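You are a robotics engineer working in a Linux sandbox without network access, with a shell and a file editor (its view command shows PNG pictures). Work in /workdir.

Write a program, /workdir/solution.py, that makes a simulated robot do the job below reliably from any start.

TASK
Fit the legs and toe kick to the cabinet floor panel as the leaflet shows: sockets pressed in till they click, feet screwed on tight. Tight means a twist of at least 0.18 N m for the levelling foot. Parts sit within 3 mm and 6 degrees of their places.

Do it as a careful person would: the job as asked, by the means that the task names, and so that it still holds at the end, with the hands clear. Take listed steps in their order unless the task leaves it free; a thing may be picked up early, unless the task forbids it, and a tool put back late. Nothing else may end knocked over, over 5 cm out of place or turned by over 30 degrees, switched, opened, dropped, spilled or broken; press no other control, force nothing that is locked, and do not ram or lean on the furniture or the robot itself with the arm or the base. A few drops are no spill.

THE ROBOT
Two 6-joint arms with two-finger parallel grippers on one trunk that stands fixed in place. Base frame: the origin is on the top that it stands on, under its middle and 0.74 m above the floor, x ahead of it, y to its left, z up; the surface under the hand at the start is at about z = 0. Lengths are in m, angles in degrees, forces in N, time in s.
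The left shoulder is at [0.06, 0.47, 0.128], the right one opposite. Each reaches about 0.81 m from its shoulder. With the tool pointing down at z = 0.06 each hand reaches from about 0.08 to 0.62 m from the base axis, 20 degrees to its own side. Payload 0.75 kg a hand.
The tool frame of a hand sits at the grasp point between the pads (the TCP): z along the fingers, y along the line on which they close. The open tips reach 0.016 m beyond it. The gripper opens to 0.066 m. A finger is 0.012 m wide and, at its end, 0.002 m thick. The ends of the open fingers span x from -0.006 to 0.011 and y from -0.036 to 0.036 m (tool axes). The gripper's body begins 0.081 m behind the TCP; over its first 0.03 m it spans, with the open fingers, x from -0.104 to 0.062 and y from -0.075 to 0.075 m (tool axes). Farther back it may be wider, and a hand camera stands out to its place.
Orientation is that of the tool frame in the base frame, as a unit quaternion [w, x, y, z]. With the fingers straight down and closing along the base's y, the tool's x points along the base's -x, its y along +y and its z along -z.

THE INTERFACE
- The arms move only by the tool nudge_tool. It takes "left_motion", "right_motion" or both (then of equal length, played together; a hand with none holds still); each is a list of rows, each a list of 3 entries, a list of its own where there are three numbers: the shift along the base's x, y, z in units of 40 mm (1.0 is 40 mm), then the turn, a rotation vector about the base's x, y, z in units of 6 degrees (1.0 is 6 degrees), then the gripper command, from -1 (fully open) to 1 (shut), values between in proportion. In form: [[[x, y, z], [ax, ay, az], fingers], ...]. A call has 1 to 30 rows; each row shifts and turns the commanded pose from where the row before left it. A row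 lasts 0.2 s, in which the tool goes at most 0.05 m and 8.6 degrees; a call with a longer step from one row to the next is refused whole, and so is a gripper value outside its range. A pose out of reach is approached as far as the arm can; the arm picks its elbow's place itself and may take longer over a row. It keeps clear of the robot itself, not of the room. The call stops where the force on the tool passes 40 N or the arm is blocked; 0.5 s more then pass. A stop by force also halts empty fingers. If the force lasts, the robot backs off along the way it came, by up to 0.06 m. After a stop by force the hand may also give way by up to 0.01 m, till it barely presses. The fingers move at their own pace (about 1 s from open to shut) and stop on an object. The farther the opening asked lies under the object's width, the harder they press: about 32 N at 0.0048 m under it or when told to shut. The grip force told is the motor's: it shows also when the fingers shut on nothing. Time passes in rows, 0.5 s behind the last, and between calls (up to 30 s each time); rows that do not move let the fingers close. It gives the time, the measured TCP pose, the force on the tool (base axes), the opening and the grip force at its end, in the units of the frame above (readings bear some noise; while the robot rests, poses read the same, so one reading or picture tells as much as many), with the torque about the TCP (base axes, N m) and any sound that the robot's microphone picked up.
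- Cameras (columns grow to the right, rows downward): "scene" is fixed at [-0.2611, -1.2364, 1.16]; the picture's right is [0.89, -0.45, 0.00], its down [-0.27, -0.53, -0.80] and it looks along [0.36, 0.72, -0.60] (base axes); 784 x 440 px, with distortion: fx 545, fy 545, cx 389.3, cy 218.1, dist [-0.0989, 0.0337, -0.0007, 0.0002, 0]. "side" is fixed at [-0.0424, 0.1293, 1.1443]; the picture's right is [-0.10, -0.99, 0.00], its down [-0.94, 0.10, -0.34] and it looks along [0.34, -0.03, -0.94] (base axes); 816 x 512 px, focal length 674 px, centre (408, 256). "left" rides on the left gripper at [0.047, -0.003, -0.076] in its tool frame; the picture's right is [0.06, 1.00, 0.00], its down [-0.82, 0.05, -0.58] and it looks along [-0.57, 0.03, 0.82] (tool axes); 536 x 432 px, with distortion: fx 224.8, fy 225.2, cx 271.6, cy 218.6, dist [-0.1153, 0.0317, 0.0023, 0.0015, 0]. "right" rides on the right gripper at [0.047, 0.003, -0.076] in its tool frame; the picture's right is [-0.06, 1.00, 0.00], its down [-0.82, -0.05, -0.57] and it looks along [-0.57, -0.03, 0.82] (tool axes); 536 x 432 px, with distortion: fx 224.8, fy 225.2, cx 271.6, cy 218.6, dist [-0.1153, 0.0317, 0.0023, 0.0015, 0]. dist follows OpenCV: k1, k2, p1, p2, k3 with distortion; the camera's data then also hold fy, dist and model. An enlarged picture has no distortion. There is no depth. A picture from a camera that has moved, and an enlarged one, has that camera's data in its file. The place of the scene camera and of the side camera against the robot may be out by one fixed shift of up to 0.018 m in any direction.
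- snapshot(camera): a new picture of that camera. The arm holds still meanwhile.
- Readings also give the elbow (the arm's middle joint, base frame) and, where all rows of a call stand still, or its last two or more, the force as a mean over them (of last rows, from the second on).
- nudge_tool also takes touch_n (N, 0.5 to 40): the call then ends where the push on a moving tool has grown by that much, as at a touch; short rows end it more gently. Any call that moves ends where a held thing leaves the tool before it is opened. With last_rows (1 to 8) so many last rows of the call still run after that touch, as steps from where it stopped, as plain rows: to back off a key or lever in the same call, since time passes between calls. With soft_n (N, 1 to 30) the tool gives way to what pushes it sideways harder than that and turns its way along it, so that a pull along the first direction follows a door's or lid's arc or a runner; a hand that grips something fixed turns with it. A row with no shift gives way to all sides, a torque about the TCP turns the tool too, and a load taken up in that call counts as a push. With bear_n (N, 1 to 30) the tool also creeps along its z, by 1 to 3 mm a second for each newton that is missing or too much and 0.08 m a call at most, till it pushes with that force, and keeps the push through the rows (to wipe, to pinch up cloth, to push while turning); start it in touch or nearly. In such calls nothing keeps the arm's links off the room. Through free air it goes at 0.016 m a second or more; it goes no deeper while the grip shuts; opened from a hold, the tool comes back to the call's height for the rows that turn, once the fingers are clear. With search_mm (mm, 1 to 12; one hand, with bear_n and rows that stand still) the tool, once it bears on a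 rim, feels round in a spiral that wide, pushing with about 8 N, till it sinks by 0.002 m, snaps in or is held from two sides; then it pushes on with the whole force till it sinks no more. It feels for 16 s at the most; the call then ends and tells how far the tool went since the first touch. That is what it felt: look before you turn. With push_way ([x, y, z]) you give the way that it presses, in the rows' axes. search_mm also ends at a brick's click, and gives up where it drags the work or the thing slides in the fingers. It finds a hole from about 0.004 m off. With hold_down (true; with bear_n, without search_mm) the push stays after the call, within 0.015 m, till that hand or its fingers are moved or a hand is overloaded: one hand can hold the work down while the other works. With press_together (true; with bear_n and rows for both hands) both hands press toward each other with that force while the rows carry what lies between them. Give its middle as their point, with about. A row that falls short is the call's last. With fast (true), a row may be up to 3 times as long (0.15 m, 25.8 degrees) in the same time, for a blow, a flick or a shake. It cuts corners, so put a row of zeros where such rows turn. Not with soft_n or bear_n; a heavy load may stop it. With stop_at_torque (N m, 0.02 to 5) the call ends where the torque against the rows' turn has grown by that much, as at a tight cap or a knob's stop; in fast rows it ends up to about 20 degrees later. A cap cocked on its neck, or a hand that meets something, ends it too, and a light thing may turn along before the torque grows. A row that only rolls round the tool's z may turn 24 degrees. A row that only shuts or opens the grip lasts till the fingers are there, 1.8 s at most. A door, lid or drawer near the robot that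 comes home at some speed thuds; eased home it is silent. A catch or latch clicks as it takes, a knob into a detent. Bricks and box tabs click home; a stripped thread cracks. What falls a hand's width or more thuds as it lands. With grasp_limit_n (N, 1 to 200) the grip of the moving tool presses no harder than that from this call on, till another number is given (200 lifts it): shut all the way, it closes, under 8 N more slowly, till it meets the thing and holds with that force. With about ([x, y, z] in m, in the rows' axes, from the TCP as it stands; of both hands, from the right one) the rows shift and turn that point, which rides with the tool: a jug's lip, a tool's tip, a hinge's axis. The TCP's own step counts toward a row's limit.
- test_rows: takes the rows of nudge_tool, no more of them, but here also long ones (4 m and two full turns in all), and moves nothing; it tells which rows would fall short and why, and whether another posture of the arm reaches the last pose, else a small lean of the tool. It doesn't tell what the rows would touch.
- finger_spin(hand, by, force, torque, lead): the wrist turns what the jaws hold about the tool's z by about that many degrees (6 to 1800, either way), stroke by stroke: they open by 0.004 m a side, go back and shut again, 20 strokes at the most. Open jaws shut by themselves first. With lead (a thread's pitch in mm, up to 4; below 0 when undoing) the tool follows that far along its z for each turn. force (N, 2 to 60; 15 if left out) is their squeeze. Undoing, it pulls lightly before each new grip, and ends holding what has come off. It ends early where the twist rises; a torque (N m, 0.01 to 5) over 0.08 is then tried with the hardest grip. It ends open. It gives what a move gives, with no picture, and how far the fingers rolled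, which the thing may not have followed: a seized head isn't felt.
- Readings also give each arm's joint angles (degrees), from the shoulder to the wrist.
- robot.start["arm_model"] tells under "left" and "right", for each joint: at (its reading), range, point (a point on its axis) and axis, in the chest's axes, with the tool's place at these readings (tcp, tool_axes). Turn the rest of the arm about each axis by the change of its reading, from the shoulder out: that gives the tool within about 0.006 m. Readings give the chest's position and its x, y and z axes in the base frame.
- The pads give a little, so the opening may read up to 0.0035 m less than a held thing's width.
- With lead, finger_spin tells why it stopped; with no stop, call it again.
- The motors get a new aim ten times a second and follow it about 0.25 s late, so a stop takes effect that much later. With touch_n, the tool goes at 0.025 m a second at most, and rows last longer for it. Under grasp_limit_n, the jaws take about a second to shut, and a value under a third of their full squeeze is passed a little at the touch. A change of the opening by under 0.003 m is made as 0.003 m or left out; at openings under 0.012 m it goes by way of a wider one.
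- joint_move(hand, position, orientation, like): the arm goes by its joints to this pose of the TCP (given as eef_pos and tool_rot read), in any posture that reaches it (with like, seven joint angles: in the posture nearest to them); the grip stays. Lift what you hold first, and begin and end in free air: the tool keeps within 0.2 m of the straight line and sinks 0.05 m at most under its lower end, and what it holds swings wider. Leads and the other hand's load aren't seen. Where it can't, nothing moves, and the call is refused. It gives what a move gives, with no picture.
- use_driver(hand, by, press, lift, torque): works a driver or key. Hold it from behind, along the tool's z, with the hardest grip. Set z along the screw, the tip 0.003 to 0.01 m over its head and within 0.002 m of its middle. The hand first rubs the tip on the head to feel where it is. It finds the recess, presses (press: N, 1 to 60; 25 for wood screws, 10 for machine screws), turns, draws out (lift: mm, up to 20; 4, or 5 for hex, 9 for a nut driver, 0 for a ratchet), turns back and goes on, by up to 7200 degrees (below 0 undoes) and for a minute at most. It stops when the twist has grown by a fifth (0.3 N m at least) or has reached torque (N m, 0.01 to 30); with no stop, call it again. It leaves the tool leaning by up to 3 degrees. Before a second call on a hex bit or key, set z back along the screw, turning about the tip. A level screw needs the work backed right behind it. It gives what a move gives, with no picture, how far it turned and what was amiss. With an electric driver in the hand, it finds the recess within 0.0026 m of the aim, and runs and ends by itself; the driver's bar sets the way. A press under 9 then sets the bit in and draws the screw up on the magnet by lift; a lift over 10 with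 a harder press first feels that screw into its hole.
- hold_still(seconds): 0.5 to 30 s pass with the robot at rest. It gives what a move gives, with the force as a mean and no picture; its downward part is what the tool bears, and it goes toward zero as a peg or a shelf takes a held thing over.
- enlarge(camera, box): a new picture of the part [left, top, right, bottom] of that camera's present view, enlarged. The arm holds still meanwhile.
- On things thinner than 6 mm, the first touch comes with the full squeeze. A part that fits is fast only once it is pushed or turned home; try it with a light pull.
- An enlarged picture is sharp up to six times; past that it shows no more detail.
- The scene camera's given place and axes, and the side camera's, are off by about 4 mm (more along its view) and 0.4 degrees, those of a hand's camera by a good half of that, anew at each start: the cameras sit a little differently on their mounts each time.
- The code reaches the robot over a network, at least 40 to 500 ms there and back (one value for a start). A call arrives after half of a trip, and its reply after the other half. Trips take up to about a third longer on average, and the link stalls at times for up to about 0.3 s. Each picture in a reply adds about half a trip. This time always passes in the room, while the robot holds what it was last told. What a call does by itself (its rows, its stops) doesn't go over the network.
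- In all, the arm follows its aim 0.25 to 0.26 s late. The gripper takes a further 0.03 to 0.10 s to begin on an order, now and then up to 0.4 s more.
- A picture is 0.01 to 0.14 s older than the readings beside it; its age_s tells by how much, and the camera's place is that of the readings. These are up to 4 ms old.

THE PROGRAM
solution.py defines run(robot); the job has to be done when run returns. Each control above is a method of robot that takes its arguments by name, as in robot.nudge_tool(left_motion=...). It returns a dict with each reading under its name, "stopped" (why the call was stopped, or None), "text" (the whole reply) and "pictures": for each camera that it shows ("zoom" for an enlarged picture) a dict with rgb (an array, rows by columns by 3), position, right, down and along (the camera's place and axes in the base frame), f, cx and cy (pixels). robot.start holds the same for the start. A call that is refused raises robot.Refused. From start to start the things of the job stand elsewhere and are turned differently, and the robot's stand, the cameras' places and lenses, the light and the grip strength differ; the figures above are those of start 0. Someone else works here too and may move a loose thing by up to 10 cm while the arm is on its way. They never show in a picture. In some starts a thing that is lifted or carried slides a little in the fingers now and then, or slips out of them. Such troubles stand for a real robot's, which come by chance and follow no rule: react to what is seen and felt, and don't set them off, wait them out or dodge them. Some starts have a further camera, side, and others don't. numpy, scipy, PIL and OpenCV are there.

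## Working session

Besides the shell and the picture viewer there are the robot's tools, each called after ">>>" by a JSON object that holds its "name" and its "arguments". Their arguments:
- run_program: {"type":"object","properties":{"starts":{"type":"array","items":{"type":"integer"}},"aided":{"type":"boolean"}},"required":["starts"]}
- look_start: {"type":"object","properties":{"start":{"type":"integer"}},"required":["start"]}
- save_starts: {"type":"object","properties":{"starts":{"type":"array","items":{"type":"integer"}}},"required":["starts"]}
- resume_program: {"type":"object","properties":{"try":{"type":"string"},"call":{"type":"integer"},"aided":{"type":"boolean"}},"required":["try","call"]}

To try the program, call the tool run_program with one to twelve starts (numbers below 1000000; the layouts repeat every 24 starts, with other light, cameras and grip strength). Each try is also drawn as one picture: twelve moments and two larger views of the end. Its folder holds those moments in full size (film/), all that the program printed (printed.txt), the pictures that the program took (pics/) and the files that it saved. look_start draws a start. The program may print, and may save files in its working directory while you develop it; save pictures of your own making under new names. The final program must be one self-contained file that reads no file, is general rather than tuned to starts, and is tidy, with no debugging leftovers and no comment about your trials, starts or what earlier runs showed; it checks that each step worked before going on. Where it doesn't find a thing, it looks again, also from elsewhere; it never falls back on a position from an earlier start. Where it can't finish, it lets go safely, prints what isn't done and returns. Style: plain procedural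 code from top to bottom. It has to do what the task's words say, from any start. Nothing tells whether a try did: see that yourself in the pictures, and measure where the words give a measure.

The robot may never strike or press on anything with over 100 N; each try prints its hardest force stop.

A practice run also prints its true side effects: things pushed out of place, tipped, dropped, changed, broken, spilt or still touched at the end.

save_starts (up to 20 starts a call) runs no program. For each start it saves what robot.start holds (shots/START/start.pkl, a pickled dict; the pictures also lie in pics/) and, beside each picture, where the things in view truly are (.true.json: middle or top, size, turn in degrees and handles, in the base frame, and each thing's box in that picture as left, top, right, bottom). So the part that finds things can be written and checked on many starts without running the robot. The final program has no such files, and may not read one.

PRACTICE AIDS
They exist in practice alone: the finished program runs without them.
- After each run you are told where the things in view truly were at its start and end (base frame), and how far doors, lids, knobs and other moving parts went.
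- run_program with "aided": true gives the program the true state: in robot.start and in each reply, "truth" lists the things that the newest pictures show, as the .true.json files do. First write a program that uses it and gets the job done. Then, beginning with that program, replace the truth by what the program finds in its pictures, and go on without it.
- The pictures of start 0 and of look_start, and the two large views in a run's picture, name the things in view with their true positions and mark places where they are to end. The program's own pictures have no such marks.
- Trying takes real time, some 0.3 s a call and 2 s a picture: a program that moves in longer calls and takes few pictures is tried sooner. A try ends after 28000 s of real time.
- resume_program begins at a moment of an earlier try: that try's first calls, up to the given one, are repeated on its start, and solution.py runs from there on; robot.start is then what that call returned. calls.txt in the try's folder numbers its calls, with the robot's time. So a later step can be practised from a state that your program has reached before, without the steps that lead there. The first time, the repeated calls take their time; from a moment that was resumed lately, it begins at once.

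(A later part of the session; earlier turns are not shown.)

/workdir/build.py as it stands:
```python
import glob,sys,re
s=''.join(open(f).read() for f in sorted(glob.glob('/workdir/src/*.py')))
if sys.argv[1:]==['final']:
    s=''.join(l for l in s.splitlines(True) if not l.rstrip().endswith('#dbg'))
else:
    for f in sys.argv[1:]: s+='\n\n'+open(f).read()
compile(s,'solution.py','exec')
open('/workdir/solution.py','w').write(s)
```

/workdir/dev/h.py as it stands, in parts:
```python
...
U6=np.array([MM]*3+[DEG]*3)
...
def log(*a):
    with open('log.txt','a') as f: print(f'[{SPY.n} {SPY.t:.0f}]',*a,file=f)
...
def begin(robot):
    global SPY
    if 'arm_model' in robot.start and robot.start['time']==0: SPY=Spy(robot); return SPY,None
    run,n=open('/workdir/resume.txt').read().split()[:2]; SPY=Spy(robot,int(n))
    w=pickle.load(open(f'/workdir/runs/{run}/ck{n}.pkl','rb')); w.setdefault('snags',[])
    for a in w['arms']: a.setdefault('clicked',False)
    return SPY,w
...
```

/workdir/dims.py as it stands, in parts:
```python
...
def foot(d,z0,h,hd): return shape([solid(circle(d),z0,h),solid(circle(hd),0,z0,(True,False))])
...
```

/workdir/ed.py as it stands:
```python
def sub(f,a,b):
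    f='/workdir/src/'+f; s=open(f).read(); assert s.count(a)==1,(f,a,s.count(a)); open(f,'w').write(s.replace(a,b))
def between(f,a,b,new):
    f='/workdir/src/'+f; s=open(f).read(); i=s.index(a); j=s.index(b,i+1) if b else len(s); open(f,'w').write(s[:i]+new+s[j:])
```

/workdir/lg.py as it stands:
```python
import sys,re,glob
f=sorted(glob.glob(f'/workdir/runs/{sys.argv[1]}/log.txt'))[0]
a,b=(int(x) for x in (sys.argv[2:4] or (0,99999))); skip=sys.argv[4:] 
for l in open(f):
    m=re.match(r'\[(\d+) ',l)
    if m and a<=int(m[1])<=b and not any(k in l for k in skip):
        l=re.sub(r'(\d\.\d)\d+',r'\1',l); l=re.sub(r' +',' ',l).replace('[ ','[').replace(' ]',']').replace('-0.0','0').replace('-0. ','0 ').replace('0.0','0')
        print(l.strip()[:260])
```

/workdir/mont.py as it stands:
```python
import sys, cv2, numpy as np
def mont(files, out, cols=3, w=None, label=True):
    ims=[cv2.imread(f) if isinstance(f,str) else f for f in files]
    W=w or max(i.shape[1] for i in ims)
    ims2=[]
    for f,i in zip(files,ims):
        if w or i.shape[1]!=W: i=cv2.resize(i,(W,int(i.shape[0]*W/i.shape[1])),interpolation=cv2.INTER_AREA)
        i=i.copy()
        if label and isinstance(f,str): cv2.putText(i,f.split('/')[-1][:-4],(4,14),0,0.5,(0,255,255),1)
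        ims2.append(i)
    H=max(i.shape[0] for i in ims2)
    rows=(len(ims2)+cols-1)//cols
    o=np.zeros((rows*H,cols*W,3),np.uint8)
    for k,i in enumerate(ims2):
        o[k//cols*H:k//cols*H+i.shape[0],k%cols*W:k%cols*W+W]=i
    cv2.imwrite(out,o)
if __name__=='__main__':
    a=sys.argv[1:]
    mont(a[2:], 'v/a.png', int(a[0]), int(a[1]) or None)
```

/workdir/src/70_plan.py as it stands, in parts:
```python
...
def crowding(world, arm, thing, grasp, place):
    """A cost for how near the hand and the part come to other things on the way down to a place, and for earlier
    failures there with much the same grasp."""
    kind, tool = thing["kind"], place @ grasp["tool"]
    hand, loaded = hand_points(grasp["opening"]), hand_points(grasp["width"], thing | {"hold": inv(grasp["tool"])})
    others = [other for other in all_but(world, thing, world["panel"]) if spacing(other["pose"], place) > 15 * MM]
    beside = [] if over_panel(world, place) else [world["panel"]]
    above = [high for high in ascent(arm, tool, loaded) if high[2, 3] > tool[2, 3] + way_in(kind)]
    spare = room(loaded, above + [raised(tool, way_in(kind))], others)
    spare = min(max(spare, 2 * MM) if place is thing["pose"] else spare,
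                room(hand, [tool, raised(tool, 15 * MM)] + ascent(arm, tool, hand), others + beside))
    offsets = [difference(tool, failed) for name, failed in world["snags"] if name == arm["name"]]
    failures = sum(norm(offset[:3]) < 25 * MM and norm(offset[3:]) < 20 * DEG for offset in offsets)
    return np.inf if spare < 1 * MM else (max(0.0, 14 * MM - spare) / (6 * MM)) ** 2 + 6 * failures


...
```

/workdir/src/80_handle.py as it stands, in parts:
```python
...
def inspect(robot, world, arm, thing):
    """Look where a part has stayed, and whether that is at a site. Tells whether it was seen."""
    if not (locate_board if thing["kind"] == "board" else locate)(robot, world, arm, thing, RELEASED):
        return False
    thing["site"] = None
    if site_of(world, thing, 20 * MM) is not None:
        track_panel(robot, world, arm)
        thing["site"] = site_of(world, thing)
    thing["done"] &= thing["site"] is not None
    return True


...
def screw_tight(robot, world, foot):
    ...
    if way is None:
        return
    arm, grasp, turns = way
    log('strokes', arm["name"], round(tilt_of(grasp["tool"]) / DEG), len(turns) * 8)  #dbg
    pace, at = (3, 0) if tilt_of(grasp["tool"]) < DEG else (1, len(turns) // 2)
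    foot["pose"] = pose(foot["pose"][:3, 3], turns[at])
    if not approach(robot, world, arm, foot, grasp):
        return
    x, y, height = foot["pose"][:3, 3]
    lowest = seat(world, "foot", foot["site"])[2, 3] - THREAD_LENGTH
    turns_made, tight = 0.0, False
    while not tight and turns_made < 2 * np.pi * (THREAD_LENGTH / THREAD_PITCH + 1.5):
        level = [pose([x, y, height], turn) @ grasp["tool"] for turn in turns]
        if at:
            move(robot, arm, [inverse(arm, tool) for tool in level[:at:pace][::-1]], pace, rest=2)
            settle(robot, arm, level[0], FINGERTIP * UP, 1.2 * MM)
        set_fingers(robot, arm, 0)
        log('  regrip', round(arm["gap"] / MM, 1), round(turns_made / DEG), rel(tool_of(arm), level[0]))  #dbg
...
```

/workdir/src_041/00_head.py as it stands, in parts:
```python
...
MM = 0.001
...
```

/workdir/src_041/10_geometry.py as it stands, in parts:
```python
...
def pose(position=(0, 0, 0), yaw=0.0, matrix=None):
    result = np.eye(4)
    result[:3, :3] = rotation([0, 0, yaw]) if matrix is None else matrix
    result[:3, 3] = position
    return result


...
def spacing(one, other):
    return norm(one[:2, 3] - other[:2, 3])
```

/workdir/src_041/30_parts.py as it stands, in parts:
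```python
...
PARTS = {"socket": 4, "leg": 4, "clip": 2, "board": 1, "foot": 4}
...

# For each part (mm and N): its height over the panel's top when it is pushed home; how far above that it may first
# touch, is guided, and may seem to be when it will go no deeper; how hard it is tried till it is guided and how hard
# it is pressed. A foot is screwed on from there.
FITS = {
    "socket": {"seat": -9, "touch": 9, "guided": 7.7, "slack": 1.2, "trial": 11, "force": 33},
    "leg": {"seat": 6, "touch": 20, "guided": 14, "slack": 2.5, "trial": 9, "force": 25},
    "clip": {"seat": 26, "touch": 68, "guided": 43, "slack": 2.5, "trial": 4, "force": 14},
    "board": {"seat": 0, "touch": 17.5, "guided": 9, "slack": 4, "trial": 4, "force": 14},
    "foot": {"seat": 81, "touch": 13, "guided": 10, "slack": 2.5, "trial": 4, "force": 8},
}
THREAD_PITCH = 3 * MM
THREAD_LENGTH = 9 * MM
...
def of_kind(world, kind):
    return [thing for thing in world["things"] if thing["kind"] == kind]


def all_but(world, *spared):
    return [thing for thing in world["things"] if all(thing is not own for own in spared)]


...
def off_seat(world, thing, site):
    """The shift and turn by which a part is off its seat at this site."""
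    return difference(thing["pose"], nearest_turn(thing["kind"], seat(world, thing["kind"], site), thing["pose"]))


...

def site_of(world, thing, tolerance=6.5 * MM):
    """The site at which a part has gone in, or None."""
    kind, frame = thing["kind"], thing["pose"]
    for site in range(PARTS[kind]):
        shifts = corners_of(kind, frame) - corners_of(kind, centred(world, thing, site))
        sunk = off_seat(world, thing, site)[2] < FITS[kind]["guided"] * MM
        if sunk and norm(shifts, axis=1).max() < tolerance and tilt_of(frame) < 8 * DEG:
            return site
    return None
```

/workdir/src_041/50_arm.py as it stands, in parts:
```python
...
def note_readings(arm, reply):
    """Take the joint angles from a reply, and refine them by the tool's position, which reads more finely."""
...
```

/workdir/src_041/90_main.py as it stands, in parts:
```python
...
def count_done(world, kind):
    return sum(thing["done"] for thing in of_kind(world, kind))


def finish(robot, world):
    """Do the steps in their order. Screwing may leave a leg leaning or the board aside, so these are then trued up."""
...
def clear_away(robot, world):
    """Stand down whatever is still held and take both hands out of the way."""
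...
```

```bash
cd /workdir && cat dev/m.py; echo ------; cat dev/h.py; echo -----; ls runs/044_start150 | head -30; ls runs/044_start150 | wc -l; cat d13.py
```

```text
_run=run
def run(robot):
    robot,world=begin(robot)
    if world is None: return _run(robot)
    kinds=list(PARTS)

    finish(robot,world)
    clear_away(robot,world)
    log('END',[count_done(world,k) for k in PARTS])
------
import pickle,os,time,sys
np.set_printoptions(suppress=True,linewidth=200,precision=2)
U6=np.array([MM]*3+[DEG]*3)
class Spy:
    def __init__(s,robot,n=0): s.r=robot; s.start=robot.start; s.n=n; s.t=robot.start.get('time',0); s.Refused=robot.Refused; s.truth=robot.start.get('truth'); s.last=robot.start
    def __getattr__(s,k):
        f=getattr(s.r,k)
        def g(**kw):
            r=f(**kw); s.n+=1; s.t=r.get('time',s.t)
            if 'time' in r: s.last=r
            if r.get('truth'): s.truth=r['truth']
            o={a:b for a,b in kw.items() if not a.endswith('_motion') and a not in('box','camera','push_way')}
            extra=[l for l in r['text'].split('\n') if not l.startswith(('left_','right_','time','chest')) and 'joints allow' not in l] if k!='enlarge' else []
            if r.get('stopped') or any('heard' in l.lower() for l in extra): log('  call',k,o,'|',' '.join(extra)[:700])
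            return r
        return g
SPY=None
def log(*a):
    with open('log.txt','a') as f: print(f'[{SPY.n} {SPY.t:.0f}]',*a,file=f)
def slim(v): return {k:x for k,x in v.items() if k not in('slopes','looks','arm')}|{'name':v['arm']['name']}
MOVES=[]
def checkpoint(world,tag=''):
    pickle.dump(MOVES,open('moves.pkl','wb'))
    pickle.dump(world,open(f'ck{SPY.n}.pkl','wb')); log('checkpoint',tag)
def begin(robot):
    global SPY
    if 'arm_model' in robot.start and robot.start['time']==0: SPY=Spy(robot); return SPY,None
    run,n=open('/workdir/resume.txt').read().split()[:2]; SPY=Spy(robot,int(n))
    w=pickle.load(open(f'/workdir/runs/{run}/ck{n}.pkl','rb')); w.setdefault('snags',[])
    for a in w['arms']: a.setdefault('clicked',False)
    return SPY,w
def overlay(v,items,sc=1,gamma=.7):
    im=(255*(v['rgb'][:,:,::-1]/255.)**gamma).astype(np.uint8); im=cv2.resize(im,None,fx=sc,fy=sc,interpolation=cv2.INTER_CUBIC)
    for it in items:
        m,T=it[:2]; col=it[2] if len(it)>2 else (0,255,0)
        for u in project(v,apply(T,visible_edges(v,m,T,it[3] if len(it)>3 else ())[:,:3]))[0]: cv2.circle(im,tuple(np.round(((u+.5)*sc-.5)*8).astype(int)),6,col,-1,cv2.LINE_AA,3)
    return im
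def tpose(t):
    T=pose([*t['centre'][:2],t['foot_top_z'][0]],t['yaw']*DEG)
    if t['name'].endswith('clip'): T=T@pose([0,-.0125,0])
    if t['name'].endswith('board'): T=T@pose([0,.01,0])
    return t['name'].split()[-1],T
def rel(a,b): return difference(a,b)/U6
def truth_near(T,kind):
    c=[tpose(t)[1:]+(t,) for t in SPY.truth or () if t['name'].endswith(kind)]
    if not c: return None
    F,t=min(c,key=lambda x:spacing(x[0],T)); return t['centre'],t['yaw'],t['tilt'],t['foot_top_z']
def save(v,items,tag): cv2.imwrite(f'o{SPY.n:03d}_{tag}.png',overlay(v,items,1,.6))
def surveyed(world,views):
    for th in world['things'][3:]:
        if SPY.start.get('truth'):
            k,T=min([tpose(t) for t in SPY.start['truth']],key=lambda x:spacing(x[1],th['pose'])); log(th['kind'],k,th['pose'][:3,3],difference(th['pose'],T)[:3]/MM)
        else: log(th['kind'],th['pose'][:3,3],round(yaw_of(th['pose'])/DEG))
    if os.path.exists('/workdir/keepviews'): pickle.dump((SPY.start,world,[slim(v) for v in views]),open('z.pkl','wb'))
def save_views(world,views): pickle.dump((world,[slim(v) for v in views]),open(f'views{SPY.n}.pkl','wb'))
_forget=forget
LOST=[0]
def forget(world,thing):
    LOST[0]+=1; _forget(world,thing)
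    if LOST[0]>12: raise SystemError('too many losses')
_aside=put_aside
def put_aside(*a):
    LOST[0]+=1; _aside(*a)
    if LOST[0]>12: raise SystemError('too many losses')
-----
calls.txt
ck102.pkl
ck117.pkl
ck134.pkl
ck147.pkl
ck160.pkl
ck174.pkl
ck186.pkl
ck205.pkl
ck217.pkl
ck230.pkl
ck242.pkl
ck256.pkl
ck270.pkl
ck282.pkl
ck294.pkl
ck308.pkl
ck322.pkl
ck335.pkl
ck350.pkl
ck372.pkl
ck385.pkl
ck398.pkl
ck419.pkl
ck433.pkl
ck448.pkl
ck459.pkl
ck469.pkl
ck507.pkl
ck518.pkl
65
from vw import *
from mont import mont
np.set_printoptions(suppress=True,linewidth=250,precision=1)
w=pickle.load(open('runs/044_start150/ck533.pkl','rb'))
run='043_start150'
ft=[t for t in of_kind(w,'foot') if t['site']==2][0]
S.log=lambda *a: print(*a)
ims=[]
for r,(a,b) in (('044_start150',(532,533)),(run,(509,510))):
    v=view(r,a,w,66,'right'); v['blockers']+=blockers_near(w,ft['pose'],ft)
    for sh in ([0,0,0],[3,3,0],[-3,-3,0],[0,0,5]):
        f,q=fit([v],SHAPES['foot'],pose(np.array(sh)*MM)@seat(w,'foot',2),RELEASED,4*MM); print(r,round(q,2),off_seat(w,ft|{'pose':f},2)/U6)
    f,q=fit([v],SHAPES['foot'],seat(w,'foot',2),SLID,7*MM); print('wide',round(q,2),off_seat(w,ft|{'pose':f},2)/U6)
    ims.append(overlay(v,[(SHAPES['foot'],f),(SHAPES['leg'],seat(w,'leg',2),(0,0,255),[(SHAPES['foot']['solids'],f,0)]),(SHAPES['socket'],seat(w,'socket',2),(255,0,0),[(SHAPES['foot']['solids'],f,0)])],1,.6))
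    v2=view(r,b,w,66,'right'); S.look=lambda *a: v2
    import copy; w2=copy.deepcopy(w); f2=[t for t in of_kind(w2,'foot') if t['site']==2][0]; f2['site']=None; f2['pose']=levelled(f)
    track_panel(None,w2,w2['arms'][1]); print(off_seat(w2,f2,2)/U6,site_of(w2,f2))
    ims.append(overlay(v2,[(SHAPES['panel'],w2['panel']['pose'])],1,.6))
mont(ims,'v/a.png',4,440)
```

```bash
cd /workdir && cat src/50_arm.py src/10_geometry.py
```

```text
# ---------------------------------------------------------------- the arms

UPPER_ARM = np.array([0.05955, 0.0, 0.3])
FOREARM = 0.3
WRIST_TO_TOOL = 0.1998
LONGEST_REACH = 0.596
JOINT_RANGES = np.array([[-168, 168], [-97, 64], [25, 172], [-100, 100], [12, 119], [-167, 167]]) * DEG
JOINT_PLAY = np.array([0.3, 0.55, 0.38, 0.09, 0.07, 0.2]) * DEG
JOINT_STIFFNESS = np.array([100, 265, 227, 40, 45, 30])
JOINT_SAG = np.array([0, 2.1, 1.9, 3.0, 3.5, 0]) * DEG
WIDEST_GAP = 66 * MM
LEFT_CAMERA_PLACE = np.array([47, -2.85, -75.55]) * MM


def pitch(angle):
    return pose(matrix=rotation([0, angle, 0]))


def forward(arm, joints):
    """The tool's pose at these six joint angles."""
    spin = -arm["side"]
    elbow = pose(arm["shoulder"], spin * joints[0]) @ pitch(joints[1]) @ pose(UPPER_ARM) @ pitch(joints[2])
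    wrist = elbow @ pose(FOREARM * UP, spin * joints[3]) @ pitch(joints[4])
    return wrist @ pose(WRIST_TO_TOOL * UP, spin * joints[5])


def levers(arm, joints, point=(0, 0, 0)):
    """How a point of the tool moves with each joint: one row for each."""
    spot = apply(forward(arm, joints), point)
    return np.array([apply(forward(arm, joints + 1e-4 * unit), point) - spot for unit in np.eye(6)]) / 1e-4


def wrist_of(tool):
    return tool[:3, 3] - WRIST_TO_TOOL * tool[:3, 2]


def wrist_angles(arm, joints, orientation):
    """The last three joint angles that, after the first three of these, give the tool this orientation."""
    spin = -arm["side"]
    rest = rotation([0, -joints[1] - joints[2], 0]) @ rotation([0, 0, -spin * joints[0]]) @ orientation
    return [spin * np.arctan2(rest[1, 2], rest[0, 2]), np.arccos(np.clip(rest[2, 2], -1, 1)),
            spin * np.arctan2(rest[2, 1], -rest[2, 0])]


def inverse(arm, tool):
    """The joint angles for this pose of the tool, elbow up; the arm stretches towards a pose out of reach."""
    x, y, z = wrist_of(tool) - arm["shoulder"]
    upper, kink = norm(UPPER_ARM), np.arctan2(UPPER_ARM[0], UPPER_ARM[2])
    bend = np.arccos(np.clip((x * x + y * y + z * z - upper ** 2 - FOREARM ** 2) / (2 * upper * FOREARM), -1, 1))
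    lean = np.arctan2(np.hypot(x, y), z) - np.arctan2(FOREARM * np.sin(bend), upper + FOREARM * np.cos(bend))
    joints = [-arm["side"] * np.arctan2(y, x), lean - kink, bend + kink]
    return np.r_[joints, wrist_angles(arm, joints, tool[:3, :3])]


def stretch_of(arm, tool):
    return norm(wrist_of(tool) - arm["shoulder"])


def in_reach(arm, tool):
    if stretch_of(arm, tool) > LONGEST_REACH:
        return False
    joints = inverse(arm, tool)
    return np.all((joints > JOINT_RANGES[:, 0]) & (joints < JOINT_RANGES[:, 1]))


def tool_down(position, yaw):
    """Fingers straight down, with the camera looking along the heading yaw."""
    return pose(position, yaw) @ pitch(np.pi)


def camera_pose(picture):
    axes = np.c_[picture["right"], picture["down"], picture["along"]]
    return pose(picture["position"], matrix=Rotation.from_matrix(axes).as_matrix())


def tool_reading(reply, name):
    turn = Rotation.from_quat(np.roll(reply[name + "_tool_rot"], -1))
    return pose(reply[name + "_eef_pos"], matrix=turn.as_matrix())


def make_arm(start, name, side):
    """An arm's state. The true joint angles are the readings plus the offsets, found by calibration.

    The place that a picture gives for its camera is out by one fixed shift in the base frame.
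    """
    lens, tool = start["pictures"][name], tool_reading(start, name)
    mount = pose(LEFT_CAMERA_PLACE * [1, side, 1], matrix=(inv(tool) @ camera_pose(lens))[:3, :3])
    shoulder = np.array([0.06, 0.47 * side, 0.128])
    arm = {"name": name, "side": side, "given_shoulder": shoulder, "shoulder": shoulder, "given_mount": mount,
           "mount": mount, "offsets": np.zeros(6), "play": np.zeros(6), "opening": WIDEST_GAP, "load": None,
           "clicked": False, "lens": lens, "lens_shift": lens["position"] - (tool @ mount)[:3, 3]}
    note_readings(arm, start)
    return arm


def note_readings(arm, reply):
    """Take the joint angles from a reply, and refine them by the tool's position, which reads more finely."""
    name, nominal = arm["name"], arm | {"shoulder": arm["given_shoulder"]}
    joints = np.delete(reply[name + "_joint angles"], 2) * DEG
    slopes, miss = levers(nominal, joints), reply[name + "_eef_pos"] - forward(nominal, joints)[:3, 3]
    arm["readings"] = joints + slopes @ np.linalg.solve(slopes.T @ slopes + 0.15 ** 2 * np.eye(3), miss)
    arm["gap"] = reply[name + "_finger_gap"]


def joints_of(arm):
    return arm["readings"] + arm["offsets"]


def tool_of(arm):
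    return forward(arm, joints_of(arm))


def command_for(arm, readings, play):
    """The commanded pose at which the joints rest at these readings: ahead by their play, and above by their sag."""
    return forward(arm, readings + play + JOINT_SAG * levers(arm, readings, -0.11 * UP)[:, 2])


def row(arm, step=np.zeros(6)):
    closure = 1 - 2 * arm["opening"] / WIDEST_GAP
    return [(step[:3] / (40 * MM)).tolist(), (step[3:] / (6 * DEG)).tolist(), float(closure)]


def nudge(robot, arm, rows, **options):
    reply = robot.nudge_tool(**{arm["name"] + "_motion": rows}, **options)
    note_readings(arm, reply)
    arm["clicked"] |= "snap" in reply["text"]
    if reply["stopped"]:
        arm["play"] = np.zeros(6)
    return reply


def rows_along(arm, path, pace=1.0):
    """Rows that lead through these joint angles. Each joint is led ahead by its play, so that it follows at once."""
    rows, joints = [], joints_of(arm)
    command = command_for(arm, arm["readings"], arm["play"])
    for goal in path:
        whole = difference(forward(arm, goal), forward(arm, joints))
        count = int(max(norm(whole[:3]) / (36 * MM), np.abs(goal - joints).max() / (8.2 * DEG)) / pace) + 1
        moving = np.abs(goal - joints) > np.maximum(JOINT_PLAY / 8, 0.02 * DEG)
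        arm["play"] = np.where(moving, np.sign(goal - joints) * JOINT_PLAY, arm["play"])
        for between in np.linspace(joints, goal, count + 1)[1:]:
            following = command_for(arm, between - arm["offsets"], arm["play"])
            step = difference(following, command)
            parts = int(max(norm(step[:3]) / (49 * MM), norm(step[3:]) / (8.5 * DEG)) / max(pace, 1)) + 1
            rows += [row(arm, step / parts)] * parts
            command = following
        joints = goal
    return rows


def move(robot, arm, path, pace=1.0, rest=1, **options):
    """Lead the arm through a list of joint angles. Gives the last reply, which tells whether it was stopped."""
    if pace > 1:
        options["fast"] = True
    # Where a joint moves little, what it falls short by shows its play; not so while a nearly straight elbow swings.
    telling = (np.abs(path[-1] - joints_of(arm)) < 1.5 * DEG) | [True, False, False, False, False, False]
    telling[1] &= telling[2] or min(path[-1][2], joints_of(arm)[2]) > 55 * DEG
    q0, p0 = joints_of(arm), arm["play"]  #dbg
    rows = rows_along(arm, path, pace) + [row(arm)] * rest
    for first in range(0, len(rows), 30):
        reply = nudge(robot, arm, rows[first:first + 30], **options)
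        if reply["stopped"]:
            return reply
    MOVES.append((SPY.n, arm["name"], q0, p0, list(path), arm["play"], joints_of(arm), reply[arm["name"] + "_ft_force"], arm["load"] is not None))  #dbg
    arm["play"] = np.clip(arm["play"] + telling * (path[-1] - joints_of(arm)), -JOINT_PLAY, JOINT_PLAY)
    return reply


def line(arm, start, goal):
    """Joint angles along the straight line from one pose of the tool to another."""
    step = difference(goal, start)
    count = int(max(norm(step[:3]) / (18 * MM), norm(step[3:]) / (6 * DEG))) + 1
    return [inverse(arm, displaced(start, step * share)) for share in np.linspace(0, 1, count + 1)[1:]]


def go_straight(robot, arm, goal, rest=1):
    """Tells whether the tool got there unhindered."""
    return not move(robot, arm, line(arm, tool_of(arm), goal), 0.6, rest)["stopped"]


def swung(arm, joints, goal, point):
    """These joint angles with the wrist, which has the least play, swung so that a point of the tool is where the goal
    has it. Also gives the angle of that swing."""
    spot = apply(goal, point)
    planned, actual = wrist_of(goal) - spot, wrist_of(forward(arm, joints)) - spot
    swing = np.cross(planned, actual) / norm(planned) / norm(actual)
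    return np.r_[joints[:3], wrist_angles(arm, joints, rotation(swing) @ goal[:3, :3])], norm(swing)


def settle(robot, arm, goal, point, tolerance):
    """Bring the tool to the goal so that a point that rides with it is within the tolerance, seen from above."""
    before = np.full(3, np.inf)
    for _ in range(6):
        tool = tool_of(arm)
        miss, turn = apply(goal, point) - apply(tool, point), difference(goal, tool)[3:]
        log('    settle', miss / MM, turn / DEG, arm["play"] / DEG)  #dbg
        log('    short:', [l for l in SPY.last["text"].split("\n") if 'short' in l]) if norm(miss) > 12 * MM else None  #dbg
        level, upright = abs(miss[2]) < 2 * MM, norm(turn[:2]) < 1.2 * DEG and abs(turn[2]) < 0.6 * DEG
        hindered = norm(miss) > 18 * MM or norm(miss) > 6 * MM and norm(miss - before) < 1 * MM
        if hindered or level and upright and norm(miss[:2]) < tolerance:
            break
        before = miss
        joints, swing = swung(arm, joints_of(arm), goal, point)
        if move(robot, arm, [joints if level and swing < 0.9 * DEG else inverse(arm, goal)], rest=2)["stopped"]:
            return False
    miss = apply(goal, point) - apply(tool_of(arm), point)
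    return norm(miss[:2]) < 4 * MM and abs(miss[2]) < 6 * MM


def urge(robot, arm, change):
    """Change the motors' aims by these angles. What the joints don't follow stays in their play, as a push."""
    aim = arm["readings"] + arm["play"]
    step = difference(*(command_for(arm, arm["readings"], arm["play"] + more) for more in (change, 0)))
    parts = int(max(norm(step[:3]) / (20 * MM), norm(step[3:]) / (4 * DEG))) + 1
    reply = nudge(robot, arm, [row(arm, step / parts)] * parts + [row(arm)] * 2)
    if not reply["stopped"]:
        arm["play"] = aim + change - arm["readings"]
    return reply


def set_fingers(robot, arm, opening):
    arm["opening"] = opening
    return nudge(robot, arm, [row(arm)])


def look(robot, arm, around=None):
    """A view from the arm's camera: all of it, or enlarged round some points of the base frame."""
    lens = arm["lens"]
    size = np.array(lens["rgb"].shape[1::-1])
    low, high = np.zeros(2), size
    if around is not None:
        local = apply(inv(tool_of(arm) @ arm["mount"]), around)
        flat = np.clip(local[:, :2] / np.maximum(local[:, 2:], 0.01), -1.5, 1.5)
        pixels = flat * (1 + lens["dist"][0] * np.minimum(np.sum(flat ** 2, axis=1), 1))[:, None] * lens["f"]
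        half = size * np.clip(np.max(np.ptp(pixels, axis=0) / size) / 2 + 0.04, 0.1, 0.5)
        middle = np.clip((pixels.min(axis=0) + pixels.max(axis=0)) / 2 + [lens["cx"], lens["cy"]], half, size - half)
        low, high = middle - half, middle + half
    t0 = tool_of(arm)  #dbg
    picture = robot.enlarge(camera=arm["name"], box=[int(edge) for edge in (*low, *high)])["pictures"]["zoom"]
    tool = pose(-arm["lens_shift"]) @ camera_pose(picture) @ inv(arm["given_mount"])
    arm["readings"] = inverse(arm | {"shoulder": arm["given_shoulder"]}, tool)
    log('  crept', rel(tool_of(arm), t0)) if norm(rel(tool_of(arm), t0)[:3]) > 0.8 else None  #dbg
    return aligned({"rgb": picture["rgb"], "f": picture["f"], "centre": np.array([picture["cx"], picture["cy"]]),
                    "arm": arm, "readings": arm["readings"], "fingers": fingers(arm["gap"])})


def aligned(view):
    """The view with its camera and the fingers in it placed by the arm's present calibration."""
    arm = view["arm"]
    tool = forward(arm, view["readings"] + arm["offsets"])
    return view | {"camera": tool @ arm["mount"], "blockers": [(view["fingers"], tool, 2 * MM)]}


# ---------------------------------------------------------------- poses (4 x 4 matrices, metres)

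def rotation(vector):
    return cv2.Rodrigues(np.asarray(vector, float))[0]


def pose(position=(0, 0, 0), yaw=0.0, matrix=None):
    result = np.eye(4)
    result[:3, :3] = rotation([0, 0, yaw]) if matrix is None else matrix
    result[:3, 3] = position
    return result


def apply(frame, points):
    return np.asarray(points, float) @ frame[:3, :3].T + frame[:3, 3]


def difference(to, start):
    """Shift and rotation vector, in base axes, that lead from one pose to another."""
    turn = Rotation.from_matrix(to[:3, :3] @ start[:3, :3].T).as_rotvec()
    return np.r_[to[:3, 3] - start[:3, 3], turn]


def displaced(frame, step):
    return pose(frame[:3, 3] + step[:3], matrix=rotation(step[3:]) @ frame[:3, :3])


def raised(frame, height):
    return pose([0, 0, height]) @ frame


def turned(frame, vector, about):
    """The pose rotated by a rotation vector about a point of the base frame."""
    matrix = rotation(vector)
    return pose(about - matrix @ about, matrix=matrix) @ frame


def yaw_of(frame):
    return np.arctan2(frame[1, 0] - frame[0, 1], frame[0, 0] + frame[1, 1])


def tilt_of(frame):
    return np.arccos(min(1.0, abs(frame[2, 2])))


def levelled(frame, height=None):
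    x, y, z = frame[:3, 3]
    return pose([x, y, z if height is None else height], yaw_of(frame))


def wrapped(angle, period=2 * np.pi):
    return (angle + period / 2) % period - period / 2


def spacing(one, other):
    return norm(one[:2, 3] - other[:2, 3])
```

```bash
cd /workdir && cp -r src src_043 && cat > e.py <<'EOF'
from ed import *
between('30_parts.py','# For each part (mm and N): its height','THREAD_PITCH =','''# For each part (mm and N): its height over the panel's top when it is pushed home; how far above that it may first
# touch, is guided, and may seem to be when it will go no deeper; how far aside it may seem to lean at its site; how
# hard it is tried till it is guided and how hard it is pressed. A foot is screwed on from there.
FITS = {
    "socket": {"seat": -9, "touch": 9, "guided": 7.7, "slack": 1.2, "aside": 6.5, "trial": 11, "force": 33},
    "leg": {"seat": 6, "touch": 20, "guided": 14, "slack": 2.5, "aside": 10, "trial": 9, "force": 25},
    "clip": {"seat": 26, "touch": 68, "guided": 43, "slack": 2.5, "aside": 9, "trial": 4, "force": 14},
    "board": {"seat": 0, "touch": 17.5, "guided": 9, "slack": 4, "aside": 6.5, "trial": 4, "force": 14},
    "foot": {"seat": 81, "touch": 13, "guided": 10, "slack": 2.5, "aside": 12, "trial": 4, "force": 8},
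}
''')
sub('30_parts.py','def site_of(world, thing, tolerance=6.5 * MM):','def site_of(world, thing, margin=0.0):')
sub('30_parts.py','norm(shifts, axis=1).max() < tolerance and','norm(shifts, axis=1).max() < FITS[kind]["aside"] * MM + margin and')
sub('80_handle.py','site_of(world, thing, 20 * MM)','site_of(world, thing, 14 * MM)')
sub('70_plan.py','''    others = [other for other in all_but(world, thing, world["panel"]) if spacing(other["pose"], place) > 15 * MM]
''','''    others = [other for other in all_but(world, thing, world["panel"])
              if other.get("site") is None or spacing(other["pose"], place) > 15 * MM]
''')
sub('80_handle.py','''    x, y, height = foot["pose"][:3, 3]
    lowest =''','''    # A foot whose leg leans far in its socket is turned nearer to the upright.
    lean = off_seat(world, foot, foot["site"])[:2]
    x, y = foot["pose"][:2, 3] - lean * (1 - 3 * MM / max(norm(lean), 3 * MM))
    height = foot["pose"][2, 3]
    lowest =''')
EOF
python e.py && python build.py dev/h.py dev/m.py && sed -n 495,520p runs/043_start150/calls.txt | cut -c1-200; python lg.py 044_start150 505 560 settle in | cut -c1-220 | head -60
```

```text
495 832.1 s nudge_tool
496 833.3 s nudge_tool
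497 834.5 s nudge_tool
498 835.7 s nudge_tool
499 836.9 s nudge_tool
500 838.1 s nudge_tool
501 839.2 s nudge_tool
502 840.4 s nudge_tool
503 841.6 s nudge_tool
504 842.8 s nudge_tool
505 844.0 s nudge_tool
506 845.4 s nudge_tool
507 847.2 s nudge_tool
508 848.8 s nudge_tool
509 848.8 s enlarge
510 849.1 s enlarge
511 853.6 s nudge_tool
512 853.7 s enlarge
513 854.9 s nudge_tool
514 856.4 s nudge_tool
515 860.8 s nudge_tool
516 860.9 s enlarge
517 862.5 s nudge_tool
518 862.6 s enlarge
519 863.0 s enlarge
520 864.9 s nudge_tool
[506 833] left foot 0.6 [-0.4 0.7 -0.5 0 0 0.] 0.6
[507 833] panel True 0.9 0.6 [-0.3 -0.1 0 0 0 0]
[507 833] screwed True 1088 -0.5 True None
[507 833] plan foot 0.3 0.3 right 0 0 [0.4 -0.2 -0.] [0.4 -0.1 0.1]
[509 837] seen foot 0.6 [-0.3 0 0.4 0 0 0.] 0.6
[511 840] gap 51.5 [0.2 0.2 -0.7 0 0. -0.1]
[513 844] panel True 1.0 0.7 [0 -0.2 -0.4 0 0 0]
[515 845] load foot 0.7 [-0.1 0.1 0 0 -0.1 -0.] 0.7
[516 845] panel False 1.0 0.6 [0 -0.2 -0.4 0 0 0]
[532 864] left foot 0.6 [-1.0 -0.8 0 -0.4 0.4 -0.] 0.6
[533 864] panel True 0.9 0.7 [0 0.4 0.5 0 0 0]
[533 864] seated foot 2 False [0.6 1.2 0.4 0 0 0.] None
[533 864] strokes right 0 320
[535 870] seen foot 0.6 [0.3 -0.2 0.5 0 0 0.] 0.6
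[537 873] regrip 51.3 0 [-0.4 -0.2 -1.3 -0.1 0.2 0.4]
[539 884] turn 39 0.1 0 [15.4 13.4 3.9] [-0.7 -0.1 -0.1 0 0.2 0]
[543 892] regrip 51.0 312 [-0.5 -0.5 -1.1 -0.1 0.2 0.2]
[545 902] turn 39 0.1 0 [6.5 6.6 1.3] [-0.6 -0.4 0.1 -0.1 0.3 0.1]
[553 915] regrip 50.8 624 [0.6 0.8 1.9 0.2 -0.2 -0.1]
[555 926] turn 39 0.1 0 [10.3 9.2 4.3] [-2.3 0.1 3.4 0.1 -0.1 0.4]
[560 936] regrip 51.3 936 [-0.8 -0.5 -0.4 0 0 0.2]
```

```bash
cd /workdir && cat > dev/lean.py <<'EOF'
def run(robot):
    robot,world=begin(robot)
    for a in world['arms']: note_readings(a,robot.start)
    foot=[t for t in of_kind(world,'foot') if t['site']==2][0]; foot['site']=None; foot['pose']=pose([.003,.003,0])@foot['pose']
    log('inspect',inspect(robot,world,world['arms'][1],foot),foot['site'],off_seat(world,foot,2)/U6)
    log([(t['site'],t['done'],t['pose'][:3,3]) for t in of_kind(world,'foot')])
    finish(robot,world)
    clear_away(robot,world)
    log('END',[count_done(world,k) for k in PARTS])
EOF
echo "044_start150 533" > resume.txt; python build.py dev/h.py dev/lean.py
```

```text
(no output)
```

>>> {"name": "resume_program", "arguments": {"try": "043_start150", "call": 508}}

```text
start 150: the program ran to its end; ended at 1438 s after 298 calls; force stops 0; side effects: none; picture: runs/045_start150/film.png
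truly, at the start (base frame, m): cabinet floor panel middle [0.345, 0.022, 0.009], turned 92.0 degrees; square leg middle [0.09, -0.274, 0.044], turned 159.0 degrees; square leg middle [0.524, -0.193, 0.044], turned -27.0 degrees; square leg middle [0.163, -0.189, 0.044], turned -13.0 degrees; square leg middle [0.526, -0.25, 0.044], turned 175.0 degrees; toe kick clip middle [0.126, 0.15, 0.015], turned -17.0 degrees; toe kick clip middle [0.472, 0.28, 0.015], turned -115.0 degrees; toe kick board middle [0.38, 0.47, 0.056], turned 0.0 degrees; leg socket middle [0.368, 0.344, 0.018], turned 156.0 degrees; levelling foot middle [0.331, -0.283, 0.018], turned -161.0 degrees; leg socket middle [0.237, 0.378, 0.018], turned 173.0 degrees; levelling foot middle [0.199, -0.388, 0.018], turned -8.0 degrees; leg socket middle [0.341, 0.246, 0.018], turned -16.0 degrees; levelling foot middle [0.423, -0.222, 0.018], turned -21.0 degrees; leg socket middle [0.183, 0.276, 0.018], turned 127.0 degrees; levelling foot middle [0.491, -0.345, 0.018], turned -3.0 degrees
truly, at the end (base frame, m): cabinet floor panel middle [0.346, 0.023, 0.009], turned 92.0 degrees; square leg middle [0.448, -0.099, 0.068], turned 91.0 degrees; square leg middle [0.44, 0.151, 0.068], turned 90.0 degrees; square leg middle [0.338, -0.103, 0.068], turned 0.0 degrees; square leg middle [0.33, 0.147, 0.068], turned -179.0 degrees; toe kick clip middle [0.318, 0.147, 0.059], turned 91.0 degrees; toe kick clip middle [0.325, -0.103, 0.059], turned 91.0 degrees; toe kick board middle [0.288, 0.021, 0.064], turned 92.0 degrees; leg socket middle [0.338, -0.103, 0.027], turned 92.0 degrees; levelling foot middle [0.338, -0.103, 0.108], turned -161.0 degrees; leg socket middle [0.33, 0.147, 0.027],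 turned -178.0 degrees; levelling foot middle [0.33, 0.147, 0.108], turned -54.0 degrees; leg socket middle [0.44, 0.151, 0.027], turned 2.0 degrees; levelling foot middle [0.448, -0.099, 0.108], turned -22.0 degrees; leg socket middle [0.448, -0.099, 0.027], turned 92.0 degrees; levelling foot middle [0.44, 0.151, 0.108], turned -50.0 degrees
```

```bash
cd /workdir && python lg.py 045_start150 508 900 settle in turn | cut -c1-200 | head -90; cat runs/045_start150/printed.txt
```

```text
[534 849] left foot 0.5 [1.6 2.2 0.7 -0.2 0.1 -0.] 0.5
[535 849] panel True 1.0 0.7 [-0.3 -0.2 0. 0 0 0.1]
[535 849] [(0, np.True_, array([0.3, -0.1 , 0])), (None, False, array([0.2 , -0.3, 0.])), (None, False, array([0.5 , -0.3, 0.])), (2, False, array([0.4, 0, 0.1]))]
[535 849] strokes right 0 320
[537 855] seen foot 0.4 [2.3 0.7 2.1 0 0 -0.] 0.4
[541 860] regrip 51.7 0 [4.9 4.5 -0.2 0.3 0.3 0]
[548 881] regrip 50.8 312 [0.3 0.3 4.7 0.2 -0.3 0.3]
[559 906] regrip 50.8 624 [-1.2 0 1.5 0.2 0 0]
[565 922] regrip 51.0 936 [0 0.9 -0.4 0.4 0.4 0]
[571 933] left foot 0.7 [-2.3 -1.5 -3.4 0 0 -0.] 0.7
[572 933] panel True 1.0 0.7 [0.5 0.4 -0.1 0 0 0.]
[572 933] screwed True 1088 0 True None
[574 948] seen foot 0.6 [0.1 0.1 0.1 0 0 0.] 0.6
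[580 956] gap 51.5 [-0.3 -0.4 0.6 0.3 0.1 0]
[583 964] load foot 0.8 [-0.5 -0.1 0 0 0 -0.] 0.8
[586 967] down [0.3 0 -0.2 0 -0.1 0]
[589 971] left foot 0.7 [0 0.1 0 0 -0.1 -0.] 0.7
[589 971] plan foot 0.1 0.1 left 0 0 [0.3 0 0] [0.4 0.1 0.1]
[592 982] seen foot 0.7 [0.7 0.4 0 0 0 -0.] 0.7
[598 989] gap 51.5 [0.7 -2.7 0.5 -0.8 -0.3 0]
[600 994] panel True 0.9 0.7 [0.2 0.2 -0.4 0 -0.1 0]
[602 995] load foot 0.8 [-1.3 -3.2 1.7 -0.7 0.2 -0.] 0.8
[603 995] panel False 1.0 0.7 [0 0.1 0 0 0 0]
[615 1008] left foot 0.7 [0.8 -0.1 -0.2 0 0 0.] 0.7
[616 1008] panel True 1.0 0.7 [0 0 -0.1 0. 0 0]
[616 1008] seated foot 3 False [0.9 0.1 0 0 0 0.] None
[616 1008] strokes left 0 320
[618 1015] seen foot 0.7 [-1.0 0.5 0 0 0 0.] 0.7
[620 1018] regrip 50.8 0 [0.2 0.2 -1.4 0.1 -0.1 0]
[625 1034] regrip 51.0 312 [0.6 -0.5 0.2 0 -0.1 0]
[630 1052] regrip 51.5 624 [0.6 -0.4 1.4 0 -0.1 0.3]
[635 1068] regrip 51.5 936 [0 -0.1 0.2 0 0.1 0.1]
[642 1079] left foot 0.7 [0.7 -0.6 0.1 0 0 -0.] 0.7
[643 1079] panel True 1.0 0.7 [0 0 0 0 0 0]
[643 1079] screwed True 1088 0.2 True None
[646 1093] seen foot 0.7 [-0.3 0.6 0.3 0 0 0.] 0.7
[651 1100] gap 51.3 [0.5 0.4 2.4 0.4 -0.6 0.2]
[654 1107] load foot 0.7 [1.0 0.9 0.2 0.2 -0.1 -0.] 0.7
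[657 1111] down [0.1 0.9 -0.2 0.4 -0.1 0.1]
[660 1114] left foot 0.7 [0 0.1 0.1 0 -0.1 -0.] 0.7
[660 1114] plan foot 0.1 0.1 left 0 0 [0.3 0 0] [0.3 0.1 0.1]
[663 1124] seen foot 0.8 [0.7 0.5 0 0 0 0.] 0.8
[668 1131] gap 50.8 [-0.6 -0.4 -1.0 0 0 0]
[670 1135] panel True 0.9 0.7 [0 0 0.2 0 0.1 0]
[672 1137] load foot 0.7 [-0.5 -0.1 0.5 0 0.1 0.] 0.7
[673 1137] panel False 0.9 0.7 [-0.2 -0.3 0 0 0 0]
[683 1147] left foot 0.7 [0 0.3 0.2 0 0 0.] 0.7
[684 1147] panel True 0.9 0.7 [0.2 0 0 0 0. 0]
[684 1147] seated foot 1 False [0.4 -0.2 0 0 -0.1 -0.] None
[684 1147] strokes left 0 320
[686 1154] seen foot 0.7 [-0.9 1.1 0 0 0 -0.] 0.7
[690 1159] regrip 51.5 0 [0 -1.1 0.2 0 0 -0.1]
[696 1176] regrip 51.3 312 [0.3 -0.6 -1.7 0.3 -0.4 0]
[703 1197] regrip 51.0 624 [0.9 0.5 -0.1 0.3 -0.4 0.1]
[709 1216] regrip 50.8 936 [-0.1 -0.5 -0.4 -0.2 0 0.3]
[718 1229] left foot 0.7 [1.0 -0.8 0.1 0 0.1 -0.] 0.7
[719 1229] panel True 0.9 0.7 [0.2 0.1 0.1 0 0. 0]
[719 1229] screwed True 1088 0.2 True None
[722 1237] panel True 0.9 0.6 [-0.4 -0.3 0.7 0 -0.1 0]
[723 1237] left foot 0.6 [0.1 0 0 0 0 -0.] 0.6
[723 1237] centre foot 0 [-0.6 0.3 -9.4 0 0 0.] None None
[726 1246] panel True 0.9 0.7 [0 0.5 -0.8 0 0 0]
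[727 1246] left foot 0.7 [0.3 0 0 0. 0 -0.] 0.7
[727 1246] centre foot 1 [0.5 0 -8.8 0 -0.1 0.] None None
[729 1249] panel True 1.0 0.7 [0.4 -0.3 -0.3 0 -0.1 0]
[730 1249] left foot 0.6 [0. 0 0 0 0.1 -0.] 0.6
[730 1249] centre foot 3 [0.6 0 -8.8 0 0 0.] None None
[733 1257] panel True 1.0 0.7 [-0.4 -0.1 0.6 0 0.1 0]
[734 1257] left foot 0.6 [0 0.2 -0.1 0 0.1 -0.] 0.6
[734 1257] centre foot 2 [-0.6 0.3 -8.9 0 0 0.] None None
[737 1265] across 1.1 [10.7 3.1 2.0 1.6 0.3 0] 0
[738 1265] panel True 0.8 0.6 [0.9 0.3 -0.5 -0.2 0 0]
[740 1271] across 1.1 [-10.8 -1.7 -1.2 0 0 0.2] -1
[742 1276] seen board 0.8 [0.3 0.7 -1.0 0 0 -0.4] 0.8
[745 1280] gap 15.6 [-1. 1.3 -2.8 0.5 0.5 0.2]
[746 1282] failed to fit
[747 1284] lost board [0.2 0 0.1]
[757 1314] across 1.0 [-0.4 0.6 0 0 0 0] -1
[759 1320] seen board 0.7 [0.2 -0.7 -0.1 0 0 0.3] 0.7
[763 1325] gap 15.6 [0.3 -0.7 1.0 -0.1 0 0]
[764 1325] panel False 1.0 0.7 [-1.0 -0.1 0.3 0.1 0 0]
[771 1336] across 1.2 [0.6 2.7 1.5 1.2 -0.5 0] 0
[772 1336] panel True 0.8 0.6 [1.2 0.4 -0.2 0 0 0]
[772 1336] seated board 0 True [-3.2 4.1 1.8 0 0.1 0.2] None
[774 1341] panel True 0.9 0.6 [-1.1 -0.5 0.7 0 0.1 0]
[775 1341] left foot 0.6 [0.3 0 0. 0 0 0.] 0.6
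[775 1341] centre foot 0 [-0.3 0.3 -9.4 0 0 -0.] None None
[778 1350] panel True 0.9 0.6 [0 0 -0.7 0 0 0]
[779 1350] left foot 0.7 [0 0 0 0 0.1 0.] 0.7
[779 1350] centre foot 1 [0.6 0.1 -8.9 0 0 0.] None None
```

```bash
cd /workdir && python lg.py 045_start150 735 900 turn | cut -c1-330 | head -90; ls runs/045_start150/*across*
```

```text
[737 1265] across 1.1 [10.7 3.1 2.0 1.6 0.3 0] 0
[738 1265] panel True 0.8 0.6 [0.9 0.3 -0.5 -0.2 0 0]
[738 1265] checkpoint loop
[738 1265] checkpoint loop
[738 1265] checkpoint loop
[738 1265] checkpoint loop
[738 1265] plan board 5.7 inf left 0 0 [0.2 0 0] [0.2 0 0]
[740 1271] across 1.1 [-10.8 -1.7 -1.2 0 0 0.2] -1
[742 1276] seen board 0.8 [0.3 0.7 -1.0 0 0 -0.4] 0.8
[743 1278] settle [-1.5 -0.1 0.2] [0 0.1 -0.1] [0.3 0.4 0.3 0 0 -0.2]
[744 1279] settle [0 -0.9 1.5] [-0.2 -0.2 -0.1] [0.2 0.4 0.1 0 0 -0.2]
[745 1280] gap 15.6 [-1. 1.3 -2.8 0.5 0.5 0.2]
[746 1282] call nudge_tool {} | stopped in row 5 (left hand): the held thing left the tool; the commanded pose is now the measured one
[746 1282] failed to fit
[747 1284] lost board [0.2 0 0.1]
[747 1284] checkpoint dropped
[747 1284] look again at [0.2 0 0.]
[754 1300] found [('board', np.float64(1.3), [0.2, 0, 0]), ('board', np.float64(1.3), [0.2, 0, 0]), ('board', np.float64(1.2), [0.2, 0, 0]), ('board', np.float64(0.9), [0.2, 0, 0])] missing []
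[754 1300] checkpoint loop
[757 1314] across 1.0 [-0.4 0.6 0 0 0 0] -1
[759 1320] seen board 0.7 [0.2 -0.7 -0.1 0 0 0.3] 0.7
[760 1321] settle [-0.7 0.7 2.0] [0 -0.1 0.1] [0.3 0.5 0.3 0 0 -0.1]
[761 1322] settle [0.2 0.3 -2.4] [0.1 0.1 -0.1] [0.2 0.5 0 0 0 -0.1]
[762 1323] settle [-1.0 -0.5 -0.8] [-0.2 0.2 0] [-0.2 0.5 0.3 0 0 0]
[763 1325] gap 15.6 [0.3 -0.7 1.0 -0.1 0 0]
[764 1325] panel False 1.0 0.7 [-1.0 -0.1 0.3 0.1 0 0]
[766 1327] in held [-0.9 2.8 -0.5 0.1 0 0.2] [-0.7 -2.3 7.4] [0 0.7 1.4 -0.1 -1.1 0.3] 7.5
[767 1328] inserted board True True -0.5 misses 0 force 4
[771 1336] across 1.2 [0.6 2.7 1.5 1.2 -0.5 0] 0
[772 1336] panel True 0.8 0.6 [1.2 0.4 -0.2 0 0 0]
[772 1336] seated board 0 True [-3.2 4.1 1.8 0 0.1 0.2] None
[772 1336] checkpoint loop
[772 1336] checkpoint loop
[774 1341] panel True 0.9 0.6 [-1.1 -0.5 0.7 0 0.1 0]
[775 1341] left foot 0.6 [0.3 0 0. 0 0 0.] 0.6
[775 1341] centre foot 0 [-0.3 0.3 -9.4 0 0 -0.] None None
[778 1350] panel True 0.9 0.6 [0 0 -0.7 0 0 0]
[779 1350] left foot 0.7 [0 0 0 0 0.1 0.] 0.7
[779 1350] centre foot 1 [0.6 0.1 -8.9 0 0 0.] None None
[781 1353] panel True 1.0 0.6 [0.2 0.3 0 0. 0 -0.1]
[782 1353] left foot 0.6 [0 0 -0.2 0 0 0.] 0.6
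[782 1353] centre foot 3 [0.7 0 -9.0 0 0 -0.] None None
[785 1361] panel True 1.0 0.6 [-0.1 -0.7 0.1 0 0.1 0]
[786 1361] left foot 0.6 [0 0 0.4 0 0 -0.] 0.6
[786 1361] centre foot 2 [-0.6 0.3 -8.5 0 0 0.] None None
[788 1365] across 1.0 [4.0 -0.2 -0.5 -0.3 0 0] -1
[789 1365] panel True 0.8 0.6 [0.8 1.0 -0.2 0 -0.2 0]
[791 1371] panel True 1.0 0.7 [-1.0 -0.5 0.2 0 0.2 0.1]
[792 1371] left board 0.6 [0.6 0.3 -0.4 0.1 0 0] 0.6
[792 1371] centre board 0 [-0.4 3.1 -0.5 0 0 0.1] None None
[794 1376] across 1.0 [0.2 -0.6 0 -0.2 0 -0.1] -1
[796 1381] seen board 0.7 [-0.6 -2.2 -0.5 0 0 0.2] 0.7
[797 1382] settle [-0.8 0.7 0] [-0.1 0 0] [-0.1 -0.5 0.3 0 0 0]
[798 1384] gap 15.6 [0.7 -0.8 0.2 0.2 0 0]
[799 1384] load board 0.6 [0 -0.2 0.2 0.2 0.3 -0.1] 0.6
[800 1384] panel False 1.0 0.7 [0 0.3 0 0 0 0]
[800 1384] held [-0.4 3.1 -0.7 0.2 0.3 0]
[800 1384] settle [0.4 -3.1 0.] [0. 0 0] [-0.1 -0.5 0.3 0 0 0]
[801 1385] settle [0.5 0.5 0] [0.7 0 -0.1] [-0.1 -0.3 0. 0 0 0.2]
[802 1386] settle [0.9 1.5 -0.1] [1.0 0 -0.1] [-0.1 -0.3 0 0 0 0.2]
[803 1388] settle [-0.5 0.1 -0.1] [0.7 0.3 0.1] [-0.1 -0.3 0 0 0 0]
[807 1395] across 1.0 [0.8 -0.3 0 0.1 0 0] -1
[808 1395] panel True 0.8 0.6 [1.1 0 0 0 0 -0.]
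[808 1395] checkpoint loop
[808 1395] checkpoint loop
[808 1395] checkpoint loop
[808 1395] checkpoint loop
[808 1395] checkpoint loop
[810 1400] panel True 0.9 0.6 [-1.2 -0.4 0.6 0 0.1 0]
[811 1400] left foot 0.6 [0 0 0.1 0 0 -0.] 0.6
[811 1400] centre foot 0 [-0.2 0.2 -9.3 0 0 -0.] None None
[814 1408] panel True 1.0 0.6 [0.3 0.1 -0.8 0 0 0]
[815 1408] left foot 0.7 [0.1 0 0 0 0 0.] 0.7
[815 1408] centre foot 1 [0.7 0 -8.8 0. 0 -0.] None None
[817 1411] panel True 1.0 0.7 [0.4 0 0 0 -0.1 0]
[818 1411] left foot 0.6 [0 0 0.1 -0.1 0.1 -0.] 0.6
[818 1411] centre foot 3 [0.6 0 -8.8 0 0 0.] None None
[821 1419] panel True 0.9 0.6 [-0.6 -0.3 0 0 0.1 -0.1]
[822 1419] left foot 0.6 [0.2 0 0 0 0 0.] 0.6
[822 1419] centre foot 2 [-0.4 0.3 -8.4 0 0 0.] None None
[824 1424] across 1.2 [0.4 -1. -0.5 0.2 0 0.1] -1
[825 1424] panel True 0.8 0.6 [1.1 0.6 0 0 -0.1 0.1]
[827 1429] panel True 1.0 0.6 [-1.0 -0.5 0.1 0 0.2 0.1]
[828 1429] left board 0.7 [0.5 -0.9 -0.5 -0.1 0 0] 0.7
[828 1429] centre board 0 [0.8 -0.3 -1.3 0 -0.1 -0.] None None
[831 1438] END [np.int64(4), np.int64(4), np.int64(2), np.int64(1), np.int64(4)]
runs/045_start150/o737_across.png
runs/045_start150/o740_across.png
runs/045_start150/o757_across.png
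runs/045_start150/o771_across.png
runs/045_start150/o788_across.png
runs/045_start150/o794_across.png
runs/045_start150/o807_across.png
runs/045_start150/o824_across.png
```

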